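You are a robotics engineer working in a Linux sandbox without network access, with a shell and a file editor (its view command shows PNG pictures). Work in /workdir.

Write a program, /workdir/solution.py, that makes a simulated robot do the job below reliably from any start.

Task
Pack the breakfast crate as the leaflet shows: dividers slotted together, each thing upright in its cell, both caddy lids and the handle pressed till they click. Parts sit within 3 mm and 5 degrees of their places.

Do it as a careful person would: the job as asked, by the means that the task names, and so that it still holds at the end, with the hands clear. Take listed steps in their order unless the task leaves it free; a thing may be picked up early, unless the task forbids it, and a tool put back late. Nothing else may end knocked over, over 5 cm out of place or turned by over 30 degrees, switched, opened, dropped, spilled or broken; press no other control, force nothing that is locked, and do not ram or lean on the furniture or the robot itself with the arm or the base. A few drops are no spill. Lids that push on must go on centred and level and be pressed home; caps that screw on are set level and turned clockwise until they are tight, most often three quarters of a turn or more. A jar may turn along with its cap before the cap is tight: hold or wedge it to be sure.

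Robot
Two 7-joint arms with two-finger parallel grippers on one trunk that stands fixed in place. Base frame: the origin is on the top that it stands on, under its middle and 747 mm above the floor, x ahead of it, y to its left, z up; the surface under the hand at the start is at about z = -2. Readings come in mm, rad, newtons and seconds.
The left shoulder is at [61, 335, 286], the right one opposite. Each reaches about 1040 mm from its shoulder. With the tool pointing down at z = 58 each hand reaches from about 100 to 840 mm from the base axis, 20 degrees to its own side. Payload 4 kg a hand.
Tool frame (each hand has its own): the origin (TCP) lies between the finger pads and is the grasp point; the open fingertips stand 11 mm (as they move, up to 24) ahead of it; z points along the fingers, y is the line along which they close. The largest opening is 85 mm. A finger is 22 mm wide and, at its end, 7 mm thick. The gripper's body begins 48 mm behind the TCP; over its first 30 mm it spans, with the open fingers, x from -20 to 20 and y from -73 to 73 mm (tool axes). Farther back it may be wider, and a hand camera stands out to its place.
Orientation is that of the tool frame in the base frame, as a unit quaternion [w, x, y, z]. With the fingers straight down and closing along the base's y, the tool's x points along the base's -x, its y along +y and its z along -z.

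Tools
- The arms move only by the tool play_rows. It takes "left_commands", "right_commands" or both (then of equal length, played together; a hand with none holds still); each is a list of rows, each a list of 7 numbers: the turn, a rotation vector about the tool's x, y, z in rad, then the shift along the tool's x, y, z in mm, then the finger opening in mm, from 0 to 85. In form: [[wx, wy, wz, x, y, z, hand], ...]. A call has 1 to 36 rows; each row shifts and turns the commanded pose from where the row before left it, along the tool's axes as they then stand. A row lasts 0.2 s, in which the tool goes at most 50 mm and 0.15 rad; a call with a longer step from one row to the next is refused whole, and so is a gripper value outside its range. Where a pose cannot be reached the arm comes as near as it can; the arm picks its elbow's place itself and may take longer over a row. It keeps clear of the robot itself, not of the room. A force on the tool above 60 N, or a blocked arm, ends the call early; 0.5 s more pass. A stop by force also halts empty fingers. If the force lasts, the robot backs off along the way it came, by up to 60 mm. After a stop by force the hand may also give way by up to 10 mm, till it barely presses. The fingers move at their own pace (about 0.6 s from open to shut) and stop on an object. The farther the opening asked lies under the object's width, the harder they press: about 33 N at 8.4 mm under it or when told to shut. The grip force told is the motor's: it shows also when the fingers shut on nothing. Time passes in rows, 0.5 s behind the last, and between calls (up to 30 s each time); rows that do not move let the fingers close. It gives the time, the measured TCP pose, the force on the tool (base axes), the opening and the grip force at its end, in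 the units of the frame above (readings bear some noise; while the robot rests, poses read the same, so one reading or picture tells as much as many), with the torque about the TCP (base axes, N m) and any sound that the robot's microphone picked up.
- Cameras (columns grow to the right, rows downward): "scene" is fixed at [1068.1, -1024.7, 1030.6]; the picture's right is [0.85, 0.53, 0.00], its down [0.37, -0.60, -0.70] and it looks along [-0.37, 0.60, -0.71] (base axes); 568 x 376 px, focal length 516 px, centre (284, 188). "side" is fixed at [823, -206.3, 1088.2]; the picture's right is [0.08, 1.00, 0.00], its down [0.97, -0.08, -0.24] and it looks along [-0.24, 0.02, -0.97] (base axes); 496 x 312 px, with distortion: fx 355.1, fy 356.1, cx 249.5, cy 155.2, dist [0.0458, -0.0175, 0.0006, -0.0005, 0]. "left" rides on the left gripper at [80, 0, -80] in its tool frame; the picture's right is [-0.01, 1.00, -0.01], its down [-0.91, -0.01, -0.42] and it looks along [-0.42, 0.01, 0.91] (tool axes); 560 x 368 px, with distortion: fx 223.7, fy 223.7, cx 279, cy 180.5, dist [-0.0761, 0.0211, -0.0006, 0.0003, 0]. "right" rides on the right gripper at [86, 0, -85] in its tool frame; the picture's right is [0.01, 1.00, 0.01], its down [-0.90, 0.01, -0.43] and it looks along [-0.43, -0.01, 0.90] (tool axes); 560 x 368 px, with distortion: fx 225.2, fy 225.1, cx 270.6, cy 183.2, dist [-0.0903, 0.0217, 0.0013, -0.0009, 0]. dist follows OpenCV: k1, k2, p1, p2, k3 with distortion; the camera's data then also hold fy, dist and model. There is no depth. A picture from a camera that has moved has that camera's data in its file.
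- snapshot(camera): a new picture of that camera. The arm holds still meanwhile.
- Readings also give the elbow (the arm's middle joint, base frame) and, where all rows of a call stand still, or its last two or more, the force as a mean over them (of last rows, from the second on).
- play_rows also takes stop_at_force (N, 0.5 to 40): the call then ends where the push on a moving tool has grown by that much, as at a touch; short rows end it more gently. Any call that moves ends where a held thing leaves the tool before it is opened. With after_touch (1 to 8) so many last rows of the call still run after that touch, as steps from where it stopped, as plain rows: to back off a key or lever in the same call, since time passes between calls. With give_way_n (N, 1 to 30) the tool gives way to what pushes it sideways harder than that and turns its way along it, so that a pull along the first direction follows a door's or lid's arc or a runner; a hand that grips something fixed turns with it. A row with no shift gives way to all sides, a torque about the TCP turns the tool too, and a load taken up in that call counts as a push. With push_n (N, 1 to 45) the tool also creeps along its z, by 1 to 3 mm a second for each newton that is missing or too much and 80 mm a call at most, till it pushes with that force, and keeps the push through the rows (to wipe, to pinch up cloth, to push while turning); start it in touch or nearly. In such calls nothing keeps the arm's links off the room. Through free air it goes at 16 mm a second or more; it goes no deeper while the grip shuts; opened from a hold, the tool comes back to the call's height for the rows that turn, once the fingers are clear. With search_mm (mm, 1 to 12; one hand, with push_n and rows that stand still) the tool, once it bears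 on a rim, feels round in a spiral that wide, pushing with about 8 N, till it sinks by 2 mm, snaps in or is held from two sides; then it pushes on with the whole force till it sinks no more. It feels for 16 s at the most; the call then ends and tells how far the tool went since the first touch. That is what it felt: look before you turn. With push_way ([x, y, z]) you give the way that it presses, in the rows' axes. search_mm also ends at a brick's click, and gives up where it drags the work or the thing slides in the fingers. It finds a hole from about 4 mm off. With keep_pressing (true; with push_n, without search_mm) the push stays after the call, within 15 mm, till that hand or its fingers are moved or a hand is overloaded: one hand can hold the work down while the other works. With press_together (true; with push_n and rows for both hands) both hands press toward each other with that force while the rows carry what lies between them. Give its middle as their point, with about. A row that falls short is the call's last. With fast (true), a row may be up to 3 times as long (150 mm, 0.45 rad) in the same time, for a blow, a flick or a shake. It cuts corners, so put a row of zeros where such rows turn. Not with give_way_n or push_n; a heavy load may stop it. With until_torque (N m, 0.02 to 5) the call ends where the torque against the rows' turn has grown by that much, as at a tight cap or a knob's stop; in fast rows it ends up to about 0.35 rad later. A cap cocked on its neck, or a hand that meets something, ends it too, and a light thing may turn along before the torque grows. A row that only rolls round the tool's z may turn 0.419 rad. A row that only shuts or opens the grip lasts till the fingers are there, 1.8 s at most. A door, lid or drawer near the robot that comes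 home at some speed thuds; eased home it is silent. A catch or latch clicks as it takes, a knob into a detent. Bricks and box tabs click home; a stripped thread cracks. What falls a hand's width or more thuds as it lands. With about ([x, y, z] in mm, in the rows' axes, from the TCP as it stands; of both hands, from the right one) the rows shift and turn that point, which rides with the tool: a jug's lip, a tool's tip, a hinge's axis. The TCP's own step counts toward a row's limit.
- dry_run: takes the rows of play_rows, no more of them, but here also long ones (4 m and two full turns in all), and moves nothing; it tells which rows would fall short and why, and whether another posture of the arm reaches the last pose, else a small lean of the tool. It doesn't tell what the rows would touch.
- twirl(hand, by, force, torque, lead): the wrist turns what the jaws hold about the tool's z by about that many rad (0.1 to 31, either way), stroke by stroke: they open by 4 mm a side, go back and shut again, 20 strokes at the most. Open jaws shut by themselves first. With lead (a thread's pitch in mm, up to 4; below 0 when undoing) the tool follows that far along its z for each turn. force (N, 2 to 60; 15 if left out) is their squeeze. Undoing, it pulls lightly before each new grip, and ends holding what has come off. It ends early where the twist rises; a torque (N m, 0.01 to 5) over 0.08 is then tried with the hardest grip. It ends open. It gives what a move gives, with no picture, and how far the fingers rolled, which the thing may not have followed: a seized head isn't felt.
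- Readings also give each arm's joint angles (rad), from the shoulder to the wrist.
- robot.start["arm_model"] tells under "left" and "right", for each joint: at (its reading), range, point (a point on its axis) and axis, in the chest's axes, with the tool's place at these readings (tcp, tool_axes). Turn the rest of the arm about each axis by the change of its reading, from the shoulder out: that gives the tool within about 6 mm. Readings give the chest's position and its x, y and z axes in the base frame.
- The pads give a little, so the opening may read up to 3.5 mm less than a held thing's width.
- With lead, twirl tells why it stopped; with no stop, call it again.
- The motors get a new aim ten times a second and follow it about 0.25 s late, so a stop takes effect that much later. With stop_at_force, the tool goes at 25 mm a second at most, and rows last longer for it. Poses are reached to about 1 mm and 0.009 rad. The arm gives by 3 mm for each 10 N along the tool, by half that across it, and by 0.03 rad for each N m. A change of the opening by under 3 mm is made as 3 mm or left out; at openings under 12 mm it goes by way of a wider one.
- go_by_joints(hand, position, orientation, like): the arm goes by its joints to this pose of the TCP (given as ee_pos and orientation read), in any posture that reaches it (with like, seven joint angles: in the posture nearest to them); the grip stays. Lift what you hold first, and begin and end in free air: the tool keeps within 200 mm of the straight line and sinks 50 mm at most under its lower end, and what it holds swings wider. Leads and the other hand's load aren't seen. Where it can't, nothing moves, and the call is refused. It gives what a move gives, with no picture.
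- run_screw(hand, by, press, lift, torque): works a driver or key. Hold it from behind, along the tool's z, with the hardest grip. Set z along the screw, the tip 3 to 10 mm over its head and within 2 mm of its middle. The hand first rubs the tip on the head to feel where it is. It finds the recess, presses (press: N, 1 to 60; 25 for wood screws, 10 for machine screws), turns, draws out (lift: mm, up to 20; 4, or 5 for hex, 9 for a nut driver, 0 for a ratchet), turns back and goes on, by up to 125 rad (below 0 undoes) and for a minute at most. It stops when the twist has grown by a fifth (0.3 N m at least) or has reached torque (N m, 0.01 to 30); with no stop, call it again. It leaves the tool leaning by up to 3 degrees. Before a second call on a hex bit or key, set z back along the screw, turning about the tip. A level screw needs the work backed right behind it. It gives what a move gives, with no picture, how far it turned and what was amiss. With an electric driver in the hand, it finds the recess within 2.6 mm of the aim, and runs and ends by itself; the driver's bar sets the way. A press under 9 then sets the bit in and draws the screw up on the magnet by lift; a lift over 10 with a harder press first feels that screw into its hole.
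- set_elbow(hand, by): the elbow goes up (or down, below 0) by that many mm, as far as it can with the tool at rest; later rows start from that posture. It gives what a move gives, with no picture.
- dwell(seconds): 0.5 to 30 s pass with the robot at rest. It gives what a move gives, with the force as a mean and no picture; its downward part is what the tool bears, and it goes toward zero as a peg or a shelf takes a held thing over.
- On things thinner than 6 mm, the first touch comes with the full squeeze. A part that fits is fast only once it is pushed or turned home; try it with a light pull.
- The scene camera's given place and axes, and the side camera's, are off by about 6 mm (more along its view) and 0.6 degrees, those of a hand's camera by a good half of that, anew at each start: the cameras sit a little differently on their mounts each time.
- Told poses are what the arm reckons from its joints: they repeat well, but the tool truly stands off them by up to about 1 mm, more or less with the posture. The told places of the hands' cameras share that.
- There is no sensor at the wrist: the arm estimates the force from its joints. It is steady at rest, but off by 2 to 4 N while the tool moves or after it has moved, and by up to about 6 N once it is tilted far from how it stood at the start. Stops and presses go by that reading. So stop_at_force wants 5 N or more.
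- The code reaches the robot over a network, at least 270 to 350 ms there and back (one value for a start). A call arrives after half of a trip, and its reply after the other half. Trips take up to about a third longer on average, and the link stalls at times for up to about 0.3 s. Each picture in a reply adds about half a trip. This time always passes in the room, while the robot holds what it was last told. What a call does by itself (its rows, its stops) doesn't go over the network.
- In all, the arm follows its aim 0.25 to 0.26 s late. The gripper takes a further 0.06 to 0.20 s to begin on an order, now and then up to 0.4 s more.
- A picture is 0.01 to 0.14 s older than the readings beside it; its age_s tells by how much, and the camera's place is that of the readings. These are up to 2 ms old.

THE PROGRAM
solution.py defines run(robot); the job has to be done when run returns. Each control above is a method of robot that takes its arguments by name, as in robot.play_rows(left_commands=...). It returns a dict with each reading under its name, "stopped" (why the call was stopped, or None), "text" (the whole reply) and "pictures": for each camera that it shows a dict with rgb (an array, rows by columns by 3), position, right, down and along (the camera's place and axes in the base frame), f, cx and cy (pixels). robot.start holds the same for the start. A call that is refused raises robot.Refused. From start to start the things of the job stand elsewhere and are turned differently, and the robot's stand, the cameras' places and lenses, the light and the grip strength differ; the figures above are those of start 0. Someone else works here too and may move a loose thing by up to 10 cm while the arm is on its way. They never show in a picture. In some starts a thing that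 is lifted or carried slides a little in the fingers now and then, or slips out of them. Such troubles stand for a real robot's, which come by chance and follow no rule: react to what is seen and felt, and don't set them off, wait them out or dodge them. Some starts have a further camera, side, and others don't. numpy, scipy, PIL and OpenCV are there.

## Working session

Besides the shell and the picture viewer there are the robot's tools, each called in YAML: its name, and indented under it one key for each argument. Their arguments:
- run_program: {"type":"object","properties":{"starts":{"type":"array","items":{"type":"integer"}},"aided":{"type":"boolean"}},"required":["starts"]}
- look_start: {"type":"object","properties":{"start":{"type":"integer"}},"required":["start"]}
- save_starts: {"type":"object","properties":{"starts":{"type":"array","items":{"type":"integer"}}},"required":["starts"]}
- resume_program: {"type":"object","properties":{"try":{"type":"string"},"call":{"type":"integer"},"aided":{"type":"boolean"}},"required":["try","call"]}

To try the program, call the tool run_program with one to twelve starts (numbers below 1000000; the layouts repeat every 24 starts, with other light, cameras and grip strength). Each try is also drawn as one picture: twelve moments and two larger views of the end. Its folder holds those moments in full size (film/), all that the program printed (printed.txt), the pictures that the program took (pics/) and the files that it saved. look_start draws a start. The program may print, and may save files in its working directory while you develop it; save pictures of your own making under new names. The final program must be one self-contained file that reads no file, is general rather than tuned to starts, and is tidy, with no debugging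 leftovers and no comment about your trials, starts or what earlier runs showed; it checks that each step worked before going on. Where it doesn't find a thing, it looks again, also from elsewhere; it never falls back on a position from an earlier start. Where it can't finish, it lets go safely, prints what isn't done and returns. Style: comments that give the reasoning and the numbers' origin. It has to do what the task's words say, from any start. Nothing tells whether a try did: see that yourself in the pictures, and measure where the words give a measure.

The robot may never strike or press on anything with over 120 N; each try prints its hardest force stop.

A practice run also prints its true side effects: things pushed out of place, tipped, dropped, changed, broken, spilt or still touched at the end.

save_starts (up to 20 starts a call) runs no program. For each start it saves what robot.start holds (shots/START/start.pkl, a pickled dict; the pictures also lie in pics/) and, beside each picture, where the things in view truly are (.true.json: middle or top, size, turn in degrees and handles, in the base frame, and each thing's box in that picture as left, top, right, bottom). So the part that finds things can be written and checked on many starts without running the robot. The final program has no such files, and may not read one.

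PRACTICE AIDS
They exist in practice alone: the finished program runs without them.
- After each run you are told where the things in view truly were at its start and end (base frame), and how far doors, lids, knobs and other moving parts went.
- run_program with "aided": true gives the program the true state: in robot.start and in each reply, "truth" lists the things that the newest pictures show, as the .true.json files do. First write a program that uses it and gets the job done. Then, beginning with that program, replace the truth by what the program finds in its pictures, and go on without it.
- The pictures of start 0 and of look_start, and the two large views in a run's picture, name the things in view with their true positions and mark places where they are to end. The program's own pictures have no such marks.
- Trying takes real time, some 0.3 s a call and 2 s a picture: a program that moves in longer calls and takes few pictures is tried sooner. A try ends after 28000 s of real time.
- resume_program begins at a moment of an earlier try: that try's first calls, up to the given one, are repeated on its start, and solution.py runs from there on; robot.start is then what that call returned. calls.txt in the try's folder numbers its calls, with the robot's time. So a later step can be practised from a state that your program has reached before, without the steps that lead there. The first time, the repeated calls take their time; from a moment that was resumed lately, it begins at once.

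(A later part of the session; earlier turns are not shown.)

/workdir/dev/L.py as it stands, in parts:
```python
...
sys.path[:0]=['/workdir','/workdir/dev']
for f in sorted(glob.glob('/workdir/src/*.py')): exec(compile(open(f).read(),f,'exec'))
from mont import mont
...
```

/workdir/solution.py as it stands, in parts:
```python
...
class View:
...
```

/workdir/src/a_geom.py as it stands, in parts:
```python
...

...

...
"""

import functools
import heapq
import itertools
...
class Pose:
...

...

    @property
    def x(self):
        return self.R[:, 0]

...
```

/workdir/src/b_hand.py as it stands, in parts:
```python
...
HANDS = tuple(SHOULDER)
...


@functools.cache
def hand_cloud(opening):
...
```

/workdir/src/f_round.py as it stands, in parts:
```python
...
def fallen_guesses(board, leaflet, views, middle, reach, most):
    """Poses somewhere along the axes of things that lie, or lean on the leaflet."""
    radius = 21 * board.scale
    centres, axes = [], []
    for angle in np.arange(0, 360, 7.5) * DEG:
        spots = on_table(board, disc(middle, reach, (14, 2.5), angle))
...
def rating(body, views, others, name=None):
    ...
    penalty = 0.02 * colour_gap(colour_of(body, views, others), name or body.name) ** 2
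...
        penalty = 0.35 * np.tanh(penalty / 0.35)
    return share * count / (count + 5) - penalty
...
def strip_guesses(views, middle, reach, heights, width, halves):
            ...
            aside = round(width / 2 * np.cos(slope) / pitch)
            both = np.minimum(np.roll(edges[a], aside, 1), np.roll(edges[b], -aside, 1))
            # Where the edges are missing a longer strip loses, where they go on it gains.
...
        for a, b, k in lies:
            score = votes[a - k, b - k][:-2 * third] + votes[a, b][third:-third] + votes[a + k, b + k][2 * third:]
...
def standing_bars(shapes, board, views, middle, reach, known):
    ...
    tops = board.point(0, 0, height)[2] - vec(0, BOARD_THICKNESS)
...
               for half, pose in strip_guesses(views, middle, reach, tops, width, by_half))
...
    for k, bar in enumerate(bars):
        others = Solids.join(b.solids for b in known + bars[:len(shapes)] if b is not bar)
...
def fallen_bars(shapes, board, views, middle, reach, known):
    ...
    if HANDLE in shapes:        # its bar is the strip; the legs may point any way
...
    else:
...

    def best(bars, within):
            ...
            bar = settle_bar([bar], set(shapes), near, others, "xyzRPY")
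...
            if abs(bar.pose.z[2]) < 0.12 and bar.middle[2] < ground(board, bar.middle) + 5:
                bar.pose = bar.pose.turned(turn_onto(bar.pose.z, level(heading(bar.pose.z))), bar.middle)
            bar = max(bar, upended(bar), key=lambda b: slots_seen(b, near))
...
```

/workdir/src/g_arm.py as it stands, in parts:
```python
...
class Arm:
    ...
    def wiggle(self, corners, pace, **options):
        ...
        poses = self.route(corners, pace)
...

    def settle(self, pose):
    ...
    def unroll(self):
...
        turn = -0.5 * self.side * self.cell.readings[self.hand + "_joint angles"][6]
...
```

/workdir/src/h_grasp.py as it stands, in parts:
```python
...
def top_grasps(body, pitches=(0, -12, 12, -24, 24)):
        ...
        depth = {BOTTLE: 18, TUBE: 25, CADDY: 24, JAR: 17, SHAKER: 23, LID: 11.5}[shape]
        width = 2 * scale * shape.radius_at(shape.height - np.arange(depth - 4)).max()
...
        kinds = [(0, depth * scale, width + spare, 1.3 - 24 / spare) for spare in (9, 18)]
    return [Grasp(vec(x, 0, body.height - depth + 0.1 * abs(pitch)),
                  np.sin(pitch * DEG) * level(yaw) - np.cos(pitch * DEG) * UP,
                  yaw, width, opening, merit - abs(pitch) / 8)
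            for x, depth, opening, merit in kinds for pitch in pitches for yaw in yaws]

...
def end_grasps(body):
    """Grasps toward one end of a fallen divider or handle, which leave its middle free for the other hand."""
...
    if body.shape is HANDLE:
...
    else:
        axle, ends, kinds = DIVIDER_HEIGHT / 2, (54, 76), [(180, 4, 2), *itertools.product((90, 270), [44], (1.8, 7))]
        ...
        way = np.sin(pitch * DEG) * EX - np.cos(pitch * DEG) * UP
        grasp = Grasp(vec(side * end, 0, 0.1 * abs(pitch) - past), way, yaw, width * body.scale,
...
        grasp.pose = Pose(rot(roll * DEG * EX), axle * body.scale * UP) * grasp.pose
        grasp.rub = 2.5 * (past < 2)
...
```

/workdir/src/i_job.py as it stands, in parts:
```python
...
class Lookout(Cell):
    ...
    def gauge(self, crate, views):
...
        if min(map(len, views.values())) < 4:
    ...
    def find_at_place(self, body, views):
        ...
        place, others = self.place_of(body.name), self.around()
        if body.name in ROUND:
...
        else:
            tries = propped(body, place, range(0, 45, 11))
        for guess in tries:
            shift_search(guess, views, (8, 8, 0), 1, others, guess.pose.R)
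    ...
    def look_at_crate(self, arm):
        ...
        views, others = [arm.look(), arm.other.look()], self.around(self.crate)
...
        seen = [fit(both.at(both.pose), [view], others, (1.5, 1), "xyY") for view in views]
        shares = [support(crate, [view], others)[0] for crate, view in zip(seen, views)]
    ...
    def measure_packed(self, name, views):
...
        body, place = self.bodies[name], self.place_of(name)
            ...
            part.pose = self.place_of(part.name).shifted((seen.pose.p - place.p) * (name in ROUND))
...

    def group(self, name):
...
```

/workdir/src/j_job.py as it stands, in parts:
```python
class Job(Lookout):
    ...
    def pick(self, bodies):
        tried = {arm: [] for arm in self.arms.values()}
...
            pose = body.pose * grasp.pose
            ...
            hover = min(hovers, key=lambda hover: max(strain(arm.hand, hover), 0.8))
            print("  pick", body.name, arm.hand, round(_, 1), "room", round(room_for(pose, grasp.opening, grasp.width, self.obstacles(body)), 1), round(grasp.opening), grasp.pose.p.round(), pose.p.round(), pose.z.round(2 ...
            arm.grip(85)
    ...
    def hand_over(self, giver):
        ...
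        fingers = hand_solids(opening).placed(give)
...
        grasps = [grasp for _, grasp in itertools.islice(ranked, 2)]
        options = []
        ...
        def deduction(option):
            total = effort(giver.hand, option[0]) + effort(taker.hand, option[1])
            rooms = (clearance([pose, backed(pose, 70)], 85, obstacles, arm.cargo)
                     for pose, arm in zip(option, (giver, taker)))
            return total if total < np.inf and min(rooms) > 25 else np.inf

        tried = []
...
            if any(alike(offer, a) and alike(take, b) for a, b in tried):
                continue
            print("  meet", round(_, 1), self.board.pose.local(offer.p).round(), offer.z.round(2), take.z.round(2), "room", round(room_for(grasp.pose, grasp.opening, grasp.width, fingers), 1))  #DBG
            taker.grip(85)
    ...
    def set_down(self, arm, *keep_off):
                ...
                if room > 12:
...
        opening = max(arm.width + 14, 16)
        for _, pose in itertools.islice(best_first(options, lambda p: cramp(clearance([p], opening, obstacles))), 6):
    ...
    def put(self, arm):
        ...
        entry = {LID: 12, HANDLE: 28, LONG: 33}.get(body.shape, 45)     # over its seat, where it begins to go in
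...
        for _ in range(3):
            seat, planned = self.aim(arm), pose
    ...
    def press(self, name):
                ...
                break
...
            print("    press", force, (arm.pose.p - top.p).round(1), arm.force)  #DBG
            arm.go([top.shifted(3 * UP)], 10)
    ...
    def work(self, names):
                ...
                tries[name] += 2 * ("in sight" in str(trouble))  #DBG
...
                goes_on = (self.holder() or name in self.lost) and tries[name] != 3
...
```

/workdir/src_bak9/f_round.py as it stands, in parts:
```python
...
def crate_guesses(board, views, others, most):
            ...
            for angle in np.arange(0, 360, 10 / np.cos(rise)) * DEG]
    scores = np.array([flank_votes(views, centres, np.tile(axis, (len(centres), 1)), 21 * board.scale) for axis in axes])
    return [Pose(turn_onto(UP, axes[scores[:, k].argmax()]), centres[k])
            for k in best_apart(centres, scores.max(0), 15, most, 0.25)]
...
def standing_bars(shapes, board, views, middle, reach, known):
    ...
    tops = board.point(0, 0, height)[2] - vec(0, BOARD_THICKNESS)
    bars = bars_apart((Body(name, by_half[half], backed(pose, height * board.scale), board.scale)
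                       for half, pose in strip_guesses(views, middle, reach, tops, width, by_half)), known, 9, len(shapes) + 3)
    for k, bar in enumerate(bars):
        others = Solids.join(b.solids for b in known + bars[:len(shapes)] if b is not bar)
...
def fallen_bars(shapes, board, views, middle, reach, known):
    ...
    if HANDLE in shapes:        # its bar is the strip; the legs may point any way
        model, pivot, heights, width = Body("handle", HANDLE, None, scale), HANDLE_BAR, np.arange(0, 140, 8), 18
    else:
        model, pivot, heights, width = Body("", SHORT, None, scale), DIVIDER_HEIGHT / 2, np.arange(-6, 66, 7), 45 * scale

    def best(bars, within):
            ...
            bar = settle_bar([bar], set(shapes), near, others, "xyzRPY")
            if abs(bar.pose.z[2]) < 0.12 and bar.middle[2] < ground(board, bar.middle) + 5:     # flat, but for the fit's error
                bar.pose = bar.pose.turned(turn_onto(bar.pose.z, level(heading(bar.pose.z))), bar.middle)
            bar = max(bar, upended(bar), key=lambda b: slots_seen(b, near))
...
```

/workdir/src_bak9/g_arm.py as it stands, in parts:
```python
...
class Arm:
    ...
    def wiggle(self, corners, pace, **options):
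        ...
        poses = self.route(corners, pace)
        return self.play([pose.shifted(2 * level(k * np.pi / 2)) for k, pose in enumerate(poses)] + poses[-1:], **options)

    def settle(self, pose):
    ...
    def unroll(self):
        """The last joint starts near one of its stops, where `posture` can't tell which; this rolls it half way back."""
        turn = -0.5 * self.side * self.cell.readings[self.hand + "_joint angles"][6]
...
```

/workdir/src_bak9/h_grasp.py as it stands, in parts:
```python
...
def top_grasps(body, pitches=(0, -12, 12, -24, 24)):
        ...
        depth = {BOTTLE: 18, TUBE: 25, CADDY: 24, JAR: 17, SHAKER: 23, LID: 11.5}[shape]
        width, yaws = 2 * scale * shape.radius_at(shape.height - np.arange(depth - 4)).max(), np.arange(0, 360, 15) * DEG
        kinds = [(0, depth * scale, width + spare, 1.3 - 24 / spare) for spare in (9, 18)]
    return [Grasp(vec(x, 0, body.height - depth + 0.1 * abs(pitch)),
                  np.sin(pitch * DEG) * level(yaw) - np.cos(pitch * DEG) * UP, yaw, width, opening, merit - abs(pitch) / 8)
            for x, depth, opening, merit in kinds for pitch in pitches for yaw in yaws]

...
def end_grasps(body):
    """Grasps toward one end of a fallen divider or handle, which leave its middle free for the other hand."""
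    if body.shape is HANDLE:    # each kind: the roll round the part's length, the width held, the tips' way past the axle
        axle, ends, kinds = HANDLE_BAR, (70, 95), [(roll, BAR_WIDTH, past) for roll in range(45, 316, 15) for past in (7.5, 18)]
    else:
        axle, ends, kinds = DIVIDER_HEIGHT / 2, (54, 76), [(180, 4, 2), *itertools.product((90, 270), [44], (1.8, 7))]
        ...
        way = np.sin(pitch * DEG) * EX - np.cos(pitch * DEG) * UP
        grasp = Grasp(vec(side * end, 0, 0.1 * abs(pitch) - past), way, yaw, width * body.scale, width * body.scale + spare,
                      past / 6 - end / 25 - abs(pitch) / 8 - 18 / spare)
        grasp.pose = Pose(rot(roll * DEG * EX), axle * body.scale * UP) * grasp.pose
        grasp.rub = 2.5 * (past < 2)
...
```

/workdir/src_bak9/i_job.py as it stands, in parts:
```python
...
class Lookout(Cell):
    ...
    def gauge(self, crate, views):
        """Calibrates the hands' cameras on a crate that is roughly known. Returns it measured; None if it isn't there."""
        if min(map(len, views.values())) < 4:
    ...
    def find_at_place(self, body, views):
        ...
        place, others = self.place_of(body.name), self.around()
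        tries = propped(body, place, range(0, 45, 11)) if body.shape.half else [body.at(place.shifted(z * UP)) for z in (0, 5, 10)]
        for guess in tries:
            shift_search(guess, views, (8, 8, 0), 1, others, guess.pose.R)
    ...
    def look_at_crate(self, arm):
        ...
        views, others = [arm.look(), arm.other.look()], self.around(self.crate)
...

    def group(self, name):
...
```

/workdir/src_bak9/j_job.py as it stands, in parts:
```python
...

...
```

```bash
cd /workdir; diff -r src src_bak9 && echo same; cat > /tmp/tidy.py <<'EOF'
from ed import sub
F,G,H,I,J,B,A,E='src/f_round.py','src/g_arm.py','src/h_grasp.py','src/i_job.py','src/j_job.py','src/b_hand.py','src/a_geom.py','src/e_find.py'
sub(F,"""    scores = np.array([flank_votes(views, centres, np.tile(axis, (len(centres), 1)), 21 * board.scale) for axis in axes])
""","""    radius = 21 * board.scale
    scores = np.array([flank_votes(views, centres, np.tile(axis, (len(centres), 1)), radius) for axis in axes])
""")
sub(F,"""    if isinstance(body.shape, Lathe):       # a shiny flank may mirror the table, so a clear outline outweighs any colour
""","""    if isinstance(body.shape, Lathe):   # a shiny flank may mirror the table, so a clear outline outweighs any colour
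""")
sub(F,"""            # Where the edges are missing a longer strip loses, where they go on it gains.
            votes[a, b] = cv2.blur(np.minimum(np.roll(edges[a], aside, 1), np.roll(edges[b], -aside, 1)), (1, third)) - 0.22
""","""            both = np.minimum(np.roll(edges[a], aside, 1), np.roll(edges[b], -aside, 1))
            # Where the edges are missing a longer strip loses, where they go on it gains.
            votes[a, b] = cv2.blur(both, (1, third)) - 0.22
""")
sub(F,"""    bars = bars_apart((Body(name, by_half[half], backed(pose, height * board.scale), board.scale)
                       for half, pose in strip_guesses(views, middle, reach, tops, width, by_half)), known, 9, len(shapes) + 3)
""","""    guesses = (Body(name, by_half[half], backed(pose, height * board.scale), board.scale)
               for half, pose in strip_guesses(views, middle, reach, tops, width, by_half))
    bars = bars_apart(guesses, known, 9, len(shapes) + 3)
""")
sub(F,"""        model, pivot, heights, width = Body("handle", HANDLE, None, scale), HANDLE_BAR, np.arange(0, 140, 8), 18
    else:
        model, pivot, heights, width = Body("", SHORT, None, scale), DIVIDER_HEIGHT / 2, np.arange(-6, 66, 7), 45 * scale
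""","""        model, pivot = Body("handle", HANDLE, None, scale), HANDLE_BAR
        heights, width = np.arange(0, 140, 8), 18
    else:
        model, pivot = Body("", SHORT, None, scale), DIVIDER_HEIGHT / 2
        heights, width = np.arange(-6, 66, 7), 45 * scale
""")
sub(F,"""            if abs(bar.pose.z[2]) < 0.12 and bar.middle[2] < ground(board, bar.middle) + 5:     # flat, but for the fit's error
""","""            # One that seems nearly flat on the ground is flat; the rest is the fit's error.
            if abs(bar.pose.z[2]) < 0.12 and bar.middle[2] < ground(board, bar.middle) + 5:
""")
sub(G,"""        return self.play([pose.shifted(2 * level(k * np.pi / 2)) for k, pose in enumerate(poses)] + poses[-1:], **options)
""","""        circling = [pose.shifted(2 * level(k * np.pi / 2)) for k, pose in enumerate(poses)]
        return self.play(circling + poses[-1:], **options)
""")
sub(G,'''"""The last joint starts near one of its stops, where `posture` can't tell which; this rolls it half way back."""''',
 '''"""The last joint begins near one of its stops, and `posture` can't tell which. Rolls it half way back."""''')
sub(H,"""        width, yaws = 2 * scale * shape.radius_at(shape.height - np.arange(depth - 4)).max(), np.arange(0, 360, 15) * DEG
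        kinds = [(0, depth * scale, width + spare, 1.3 - 24 / spare) for spare in (9, 18)]
    return [Grasp(vec(x, 0, body.height - depth + 0.1 * abs(pitch)),
                  np.sin(pitch * DEG) * level(yaw) - np.cos(pitch * DEG) * UP, yaw, width, opening, merit - abs(pitch) / 8)
""","""        width = 2 * scale * shape.radius_at(shape.height - np.arange(depth - 4)).max()
        yaws = np.arange(0, 360, 15) * DEG
        kinds = [(0, depth * scale, width + spare, 1.3 - 24 / spare) for spare in (9, 18)]
    return [Grasp(vec(x, 0, body.height - depth + 0.1 * abs(pitch)),
                  np.sin(pitch * DEG) * level(yaw) - np.cos(pitch * DEG) * UP,
                  yaw, width, opening, merit - abs(pitch) / 8)
""")
sub(H,"""    if body.shape is HANDLE:    # each kind: the roll round the part's length, the width held, the tips' way past the axle
        axle, ends, kinds = HANDLE_BAR, (70, 95), [(roll, BAR_WIDTH, past) for roll in range(45, 316, 15) for past in (7.5, 18)]
""","""    # Each kind: the roll round the part's length, the width held, and the tips' way past the axle.
    if body.shape is HANDLE:
        axle, ends, kinds = HANDLE_BAR, (70, 95), itertools.product(range(45, 316, 15), [BAR_WIDTH], (7.5, 18))
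""")
sub(H,"""        grasp = Grasp(vec(side * end, 0, 0.1 * abs(pitch) - past), way, yaw, width * body.scale, width * body.scale + spare,
                      past / 6 - end / 25 - abs(pitch) / 8 - 18 / spare)
""","""        grasp = Grasp(vec(side * end, 0, 0.1 * abs(pitch) - past), way, yaw, width * body.scale,
                      width * body.scale + spare, past / 6 - end / 25 - abs(pitch) / 8 - 18 / spare)
""")
sub(I,'''"""Calibrates the hands' cameras on a crate that is roughly known. Returns it measured; None if it isn't there."""''',
 '''"""Calibrates the hands' cameras on a roughly known crate. Returns it measured; None if it isn't there."""''')
sub(I,"""        tries = propped(body, place, range(0, 45, 11)) if body.shape.half else [body.at(place.shifted(z * UP)) for z in (0, 5, 10)]
""","""        if body.name in ROUND:
            tries = [body.at(place.shifted(z * UP)) for z in (0, 5, 10)]
        else:
            tries = propped(body, place, range(0, 45, 11))
""")
sub(I,"""        both = fit(shift_search(self.crate.at(self.crate.pose), views, (6, 6, 0), 1.5, others), views, others, (3, 2), "xyY")
""","""        both = shift_search(self.crate.at(self.crate.pose), views, (6, 6, 0), 1.5, others)
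        fit(both, views, others, (3, 2), "xyY")
""")
sub(I,'''"""Fits a part that stands at its height in the crate. Returns its way off its place: endless if it isn't there."""''',
 '''"""Fits a part that stands in the crate. Returns how far it is off its place: endless if it isn't there."""''')
sub(I,"""        return max(norm(seen.point(x, 0, 0) - body.at(place).point(x, 0, 0)) for x in (-body.shape.half, body.shape.half))
""","""        ends = -body.shape.half, body.shape.half
        return max(norm(seen.point(x, 0, 0) - body.at(place).point(x, 0, 0)) for x in ends)
""")
sub(J,"""        ranked = best_first(((merit + abs(g.pose.y @ give.y), g) for merit, g in self.rated(taker, body, top_grasps(body))),
                            lambda g: cramp(room_for(g.pose, g.opening, g.width, fingers) - 4))
""","""        merits = ((merit + abs(g.pose.y @ give.y), g) for merit, g in self.rated(taker, body, top_grasps(body)))
        ranked = best_first(merits, lambda g: cramp(room_for(g.pose, g.opening, g.width, fingers) - 4))
""")
sub(J,"""            rooms = (clearance([pose, backed(pose, 70)], 85, obstacles, arm.cargo) for pose, arm in zip(option, (giver, taker)))
""","""            rooms = (clearance([pose, backed(pose, 70)], 85, obstacles, arm.cargo)
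                     for pose, arm in zip(option, (giver, taker)))
""")
sub(J,"""                    options.append((min(room, 80) / 10 - norm(pose.p - arm.pose.p) / 150 - effort(arm.hand, pose), pose))
""","""                    merit = min(room, 80) / 10 - norm(pose.p - arm.pose.p) / 150 - effort(arm.hand, pose)
                    options.append((merit, pose))
""")
sub(J,"""        _, pose = self.attend(name, [(arm, seat * arm.hold.inverse()) for seat in self.seats(name, 10)], opening, entry + 20)
""","""        choices = [(arm, seat * arm.hold.inverse()) for seat in self.seats(name, 10)]
        _, pose = self.attend(name, choices, opening, entry + 20)
""")
sub(J,"""            arm.play([top.shifted(-depth * UP) for depth in (*range(4, 37, 4), 28, 20)], stop_at_force=force, after_touch=2)
""","""            # The arm gives, so its aim goes far deeper than its tips; the last two rows ease off after the stop.
            depths = (*range(4, 37, 4), 28, 20)
            arm.play([top.shifted(-depth * UP) for depth in depths], stop_at_force=force, after_touch=2)
""")
sub(J,"# What is in the hand or has just been lost goes on, but for one fresh start; else the others come first.",
      "# What is in the hand or has just been lost goes on, but for one break; else the others come first.")
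sub(J,"        for merit, (arm, body, grasp) in self.grasp_choices(bodies):","        for _, (arm, body, grasp) in self.grasp_choices(bodies):")
sub(J,'print("  pick", body.name, arm.hand, round(merit, 1)','print("  pick", body.name, arm.hand, round(_, 1)')
sub(J,"        for merit, (offer, take, grasp) in best_first(options, deduction):","        for _, (offer, take, grasp) in best_first(options, deduction):")
sub(J,'print("  meet", round(merit, 1)','print("  meet", round(_, 1)')
sub(B,"""MID_REACH = Pose(p=(480, 0, 0))


PATCH = 16
""","""MID_REACH = Pose(p=(480, 0, 0))     # on the table, half way between the nearest and the farthest that the hands reach
PATCH = 16                          # the radius of the patches into which the hand's surface is sorted
""")
sub(A,"import functools\n",'''"""Packs the breakfast crate as its leaflet shows.

Both hands first look over the table. Their cameras are calibrated on the crate and on their own fingers, and every
part is found by fitting its known shape to the edges in the pictures; things of one shape are told apart by colour.

Then the parts go in by the leaflet's steps. Each is looked at again before it is gripped, measured in the fingers
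over its place, set in by touch while the other hand watches, and measured where it sits. What lies on its side goes
from one hand to the other, which stands it up. The lids and the handle are pressed until the click is heard.
What slips out of the fingers, or has been moved, is looked for and fetched again.
"""

import functools
''')
EOF
PYTHONPATH=dev python /tmp/tidy.py
cat > dev/final.py <<'EOF'
import glob, re, ast, sys
parts=[]
for f in sorted(glob.glob('/workdir/src/*.py')):
    s=''.join(l for l in open(f) if '#DBG' not in l)
    parts.append(s.strip('\n'))
s='\n\n\n'.join(parts)+'\n'
s=s.replace('    @property\n\n    def other','    @property\n    def other')
s=re.sub(r'\n{4,}','\n\n\n',s)
ast.parse(s)
open(sys.argv[1] if len(sys.argv)>1 else '/workdir/solution.py','w').write(s)
print(len(s.splitlines()),'lines; long:',[k+1 for k,l in enumerate(s.splitlines()) if len(l)>120], 'trailing', [k+1 for k,l in enumerate(s.splitlines()) if l!=l.rstrip()])
# unused names
t=ast.parse(s)
loads={n.id for n in ast.walk(t) if isinstance(n,ast.Name) and isinstance(n.ctx,ast.Load)}|{n.attr for n in ast.walk(t) if isinstance(n,ast.Attribute) and isinstance(n.ctx,ast.Load)}
for n in ast.walk(t):
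    if isinstance(n,(ast.FunctionDef,ast.ClassDef)) and n.name not in loads and not n.name.startswith('__'): print('unused def',n.name)
    if isinstance(n,ast.Attribute) and isinstance(n.ctx,ast.Store) and n.attr not in loads: print('unused attr',n.attr,n.lineno)
    if isinstance(n,ast.FunctionDef):
        ld={m.id for m in ast.walk(n) if isinstance(m,ast.Name) and isinstance(m.ctx,ast.Load)}
        st={m.id for m in ast.walk(n) if isinstance(m,ast.Name) and isinstance(m.ctx,ast.Store)}|{a.arg for a in n.args.args}
        if u:=st-ld-{'_','self'}: print('unused local',n.name,u)
for n in t.body:
    if isinstance(n,ast.Assign):
        for m in ast.walk(n):
            if isinstance(m,ast.Name) and isinstance(m.ctx,ast.Store) and m.id not in loads: print('unused global',m.id)
import builtins
defined={n.id for n in ast.walk(t) if isinstance(n,ast.Name) and isinstance(n.ctx,ast.Store)}|{n.name for n in ast.walk(t) if isinstance(n,(ast.FunctionDef,ast.ClassDef,ast.ExceptHandler))}|{n.arg for n in ast.walk(t) if isinstance(n,ast.arg)}|{(a.asname or a.name) for n in ast.walk(t) if isinstance(n,(ast.Import,ast.ImportFrom)) for a in n.names}|set(dir(builtins))
print('undefined',{n.id for n in ast.walk(t) if isinstance(n,ast.Name)}-defined)
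EOF
python dev/final.py; grep -n -i "print(\|open(\|debug\|trial\|start [0-9]" solution.py; cd /tmp && python -B -c "import sys; sys.path.insert(0,'/workdir'); import solution"
```

```text
same
2444 lines; long: [] trailing []
undefined set()
365:    def open(self):
2401:                print(f"{name}: {trouble}")
2440:            print(f"Stopped: {trouble!r}")
2444:    print("Not done: " + ", ".join(undone) if undone else "The crate is packed.")
```

```bash
cd /workdir; cat dev/acc.py; cat > /tmp/leaf.py <<'EOF'
import glob, cv2, numpy as np, json
rows=[]
for r in ['038_start155','038_start158','038_start161','038_start164']:
    fs=sorted(glob.glob(f'/workdir/runs/{r}/pics/*_right.png'))
    rows.append(cv2.resize(cv2.imread(fs[8]),None,fx=1.4,fy=1.4,interpolation=cv2.INTER_CUBIC))
cv2.imwrite('/workdir/v/leaf.png',np.vstack([np.hstack(rows[:2]),np.hstack(rows[2:])]))
EOF
python /tmp/leaf.py
```

```text
# usage: acc.py BATCH <<< "start: x y x y ... (16 things in the reply's order)"
import sys,re,glob,numpy as np
N=['milk','orange juice','berry juice','water','tea lid','muesli','biscuits','coffee lid','jam','salt','pepper']
G=np.array([complex(x,y) for x in (-60,0,60) for y in (-90,-30,30,90)][:11])
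allerr=[];allm={n:[] for n in N}
for l in sys.stdin:
    if not l.strip(): continue
    open('ends.txt','a').write(sys.argv[1]+' '+l)
    s,*v=map(int,re.findall(r'-?\d+',l)); P=np.array(v[::2])+1j*np.array(v[1::2])
    A=np.c_[G,np.ones(11)]; a,c=np.linalg.lstsq(A,P[5:],rcond=None)[0]
    D=(P[:5]-c)/a; GD=np.round(D.real/30)*30+1j*np.round(D.imag/60)*60
    log=glob.glob(f'../runs/{sys.argv[1]}_start{s}/log.txt'); L=open(log[0]).read() if log else ''
    m=re.search(r'CRATE \[(.*)\] (\S+) (\S+)',L)
    if m: a=float(m[3])*np.exp(1j*np.radians(float(m[2])))
    c=(P[:5]-a*GD).mean()
    E=(P[5:]-c-a*G)*abs(a)/a
    out=[]
    for n,e in zip(N,E):
        k=re.findall(rf'packed {n} \[(.*?)\]',L)
        me=complex(*map(float,k[-1].split()[:2])) if k else 0
        allerr.append(abs(e)); allm[n].append((e,e-me))
        if abs(e)>1.9: out.append(f'{n} true {e.real:.1f},{e.imag:.1f} ({abs(e):.1f}) seen {me.real:.1f},{me.imag:.1f}')
    print(s,f'max {abs(E).max():.1f} div {abs(P[:5]-c-a*GD).max():.1f}','; '.join(out))
print('rms',np.sqrt(np.mean(np.square(allerr))).round(2))
for n in N:
    M=np.array(allm[n]); print(f'{n:13} mean true {M[:,0].mean():.1f} rms {np.sqrt((abs(M[:,0])**2).mean()):.2f} | true-seen mean {M[:,1].mean():.1f} rms {np.sqrt((abs(M[:,1])**2).mean()):.2f}')
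```

View /workdir/v/leaf.png

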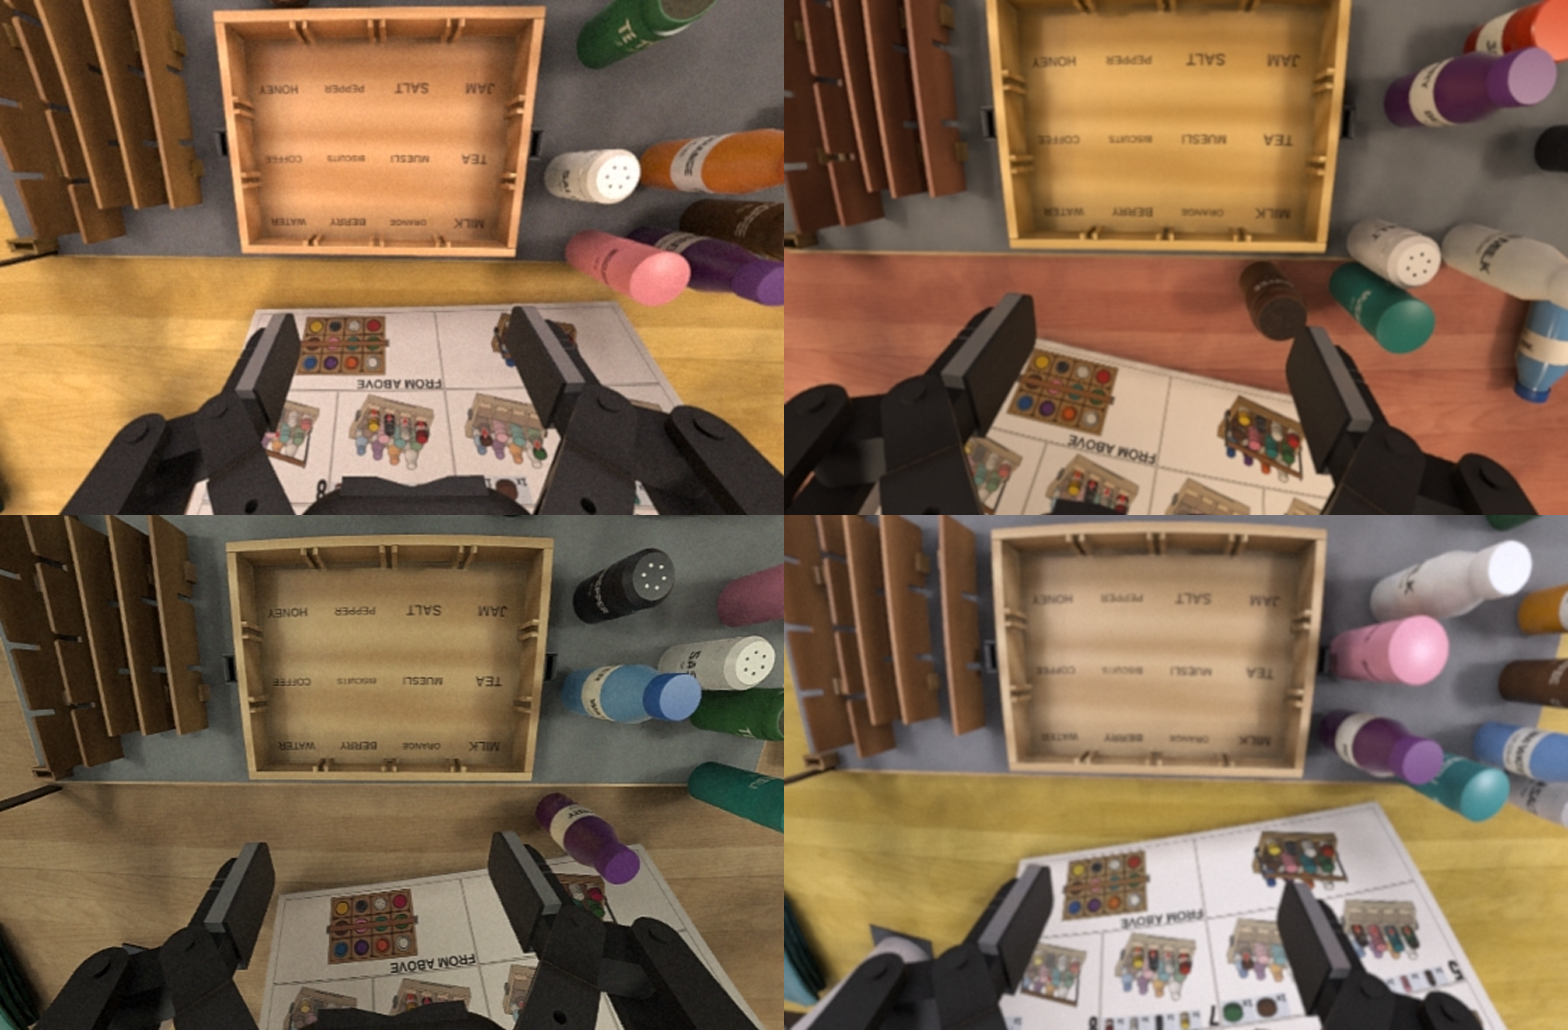

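```bash
cd /workdir; sed -n 1,25p solution.py; grep -n -A8 "def width" solution.py; tail -20 solution.py
```

```text
"""Packs the breakfast crate as its leaflet shows.

Both hands first look over the table. Their cameras are calibrated on the crate and on their own fingers, and every
part is found by fitting its known shape to the edges in the pictures; things of one shape are told apart by colour.

Then the parts go in by the leaflet's steps. Each is looked at again before it is gripped, measured in the fingers
over its place, set in by touch while the other hand watches, and measured where it sits. What lies on its side goes
from one hand to the other, which stands it up. The lids and the handle are pressed until the click is heard.
What slips out of the fingers, or has been moved, is looked for and fetched again.
"""

import functools
import heapq
import itertools

import cv2
import numpy as np
from scipy import ndimage
from scipy.optimize import linear_sum_assignment
from scipy.spatial.transform import Rotation

# ----------------------------------------------------------------------------------------------
# Geometry. Lengths are in mm, angles in rad, everything in the robot's base frame unless said.
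# ----------------------------------------------------------------------------------------------

1366:    def width(self):
1367-        return self.cell.readings[self.hand + "_gripper_width"]
1368-
1369-    @property
1370-    def other(self):
1371-        return self.cell.arms[HANDS[self.hand == HANDS[0]]]
1372-
1373-    @property
1374-    def solids(self):
            try:
                self.set_down(arm)
            except Trouble:     # then it is lowered on the spot till it rests on something
                arm.feel_to(arm.pose.shifted(-arm.pose.p[2] * UP))
                arm.let_go(arm.width + 14)
        for arm in self.arms.values():
            arm.park()


def run(robot):
    job = Job(robot)
    for stage in (job.survey, job.pack, job.clear_hands):
        try:
            stage()
        except Exception as trouble:        # whatever it is, the hands still have to let go safely
            print(f"Stopped: {trouble!r}")
        if not job.leaflet:     # the table wasn't made out, so nothing was touched
            break
    undone = [name for name in PLACES if name not in job.done]
    print("Not done: " + ", ".join(undone) if undone else "The crate is packed.")
```

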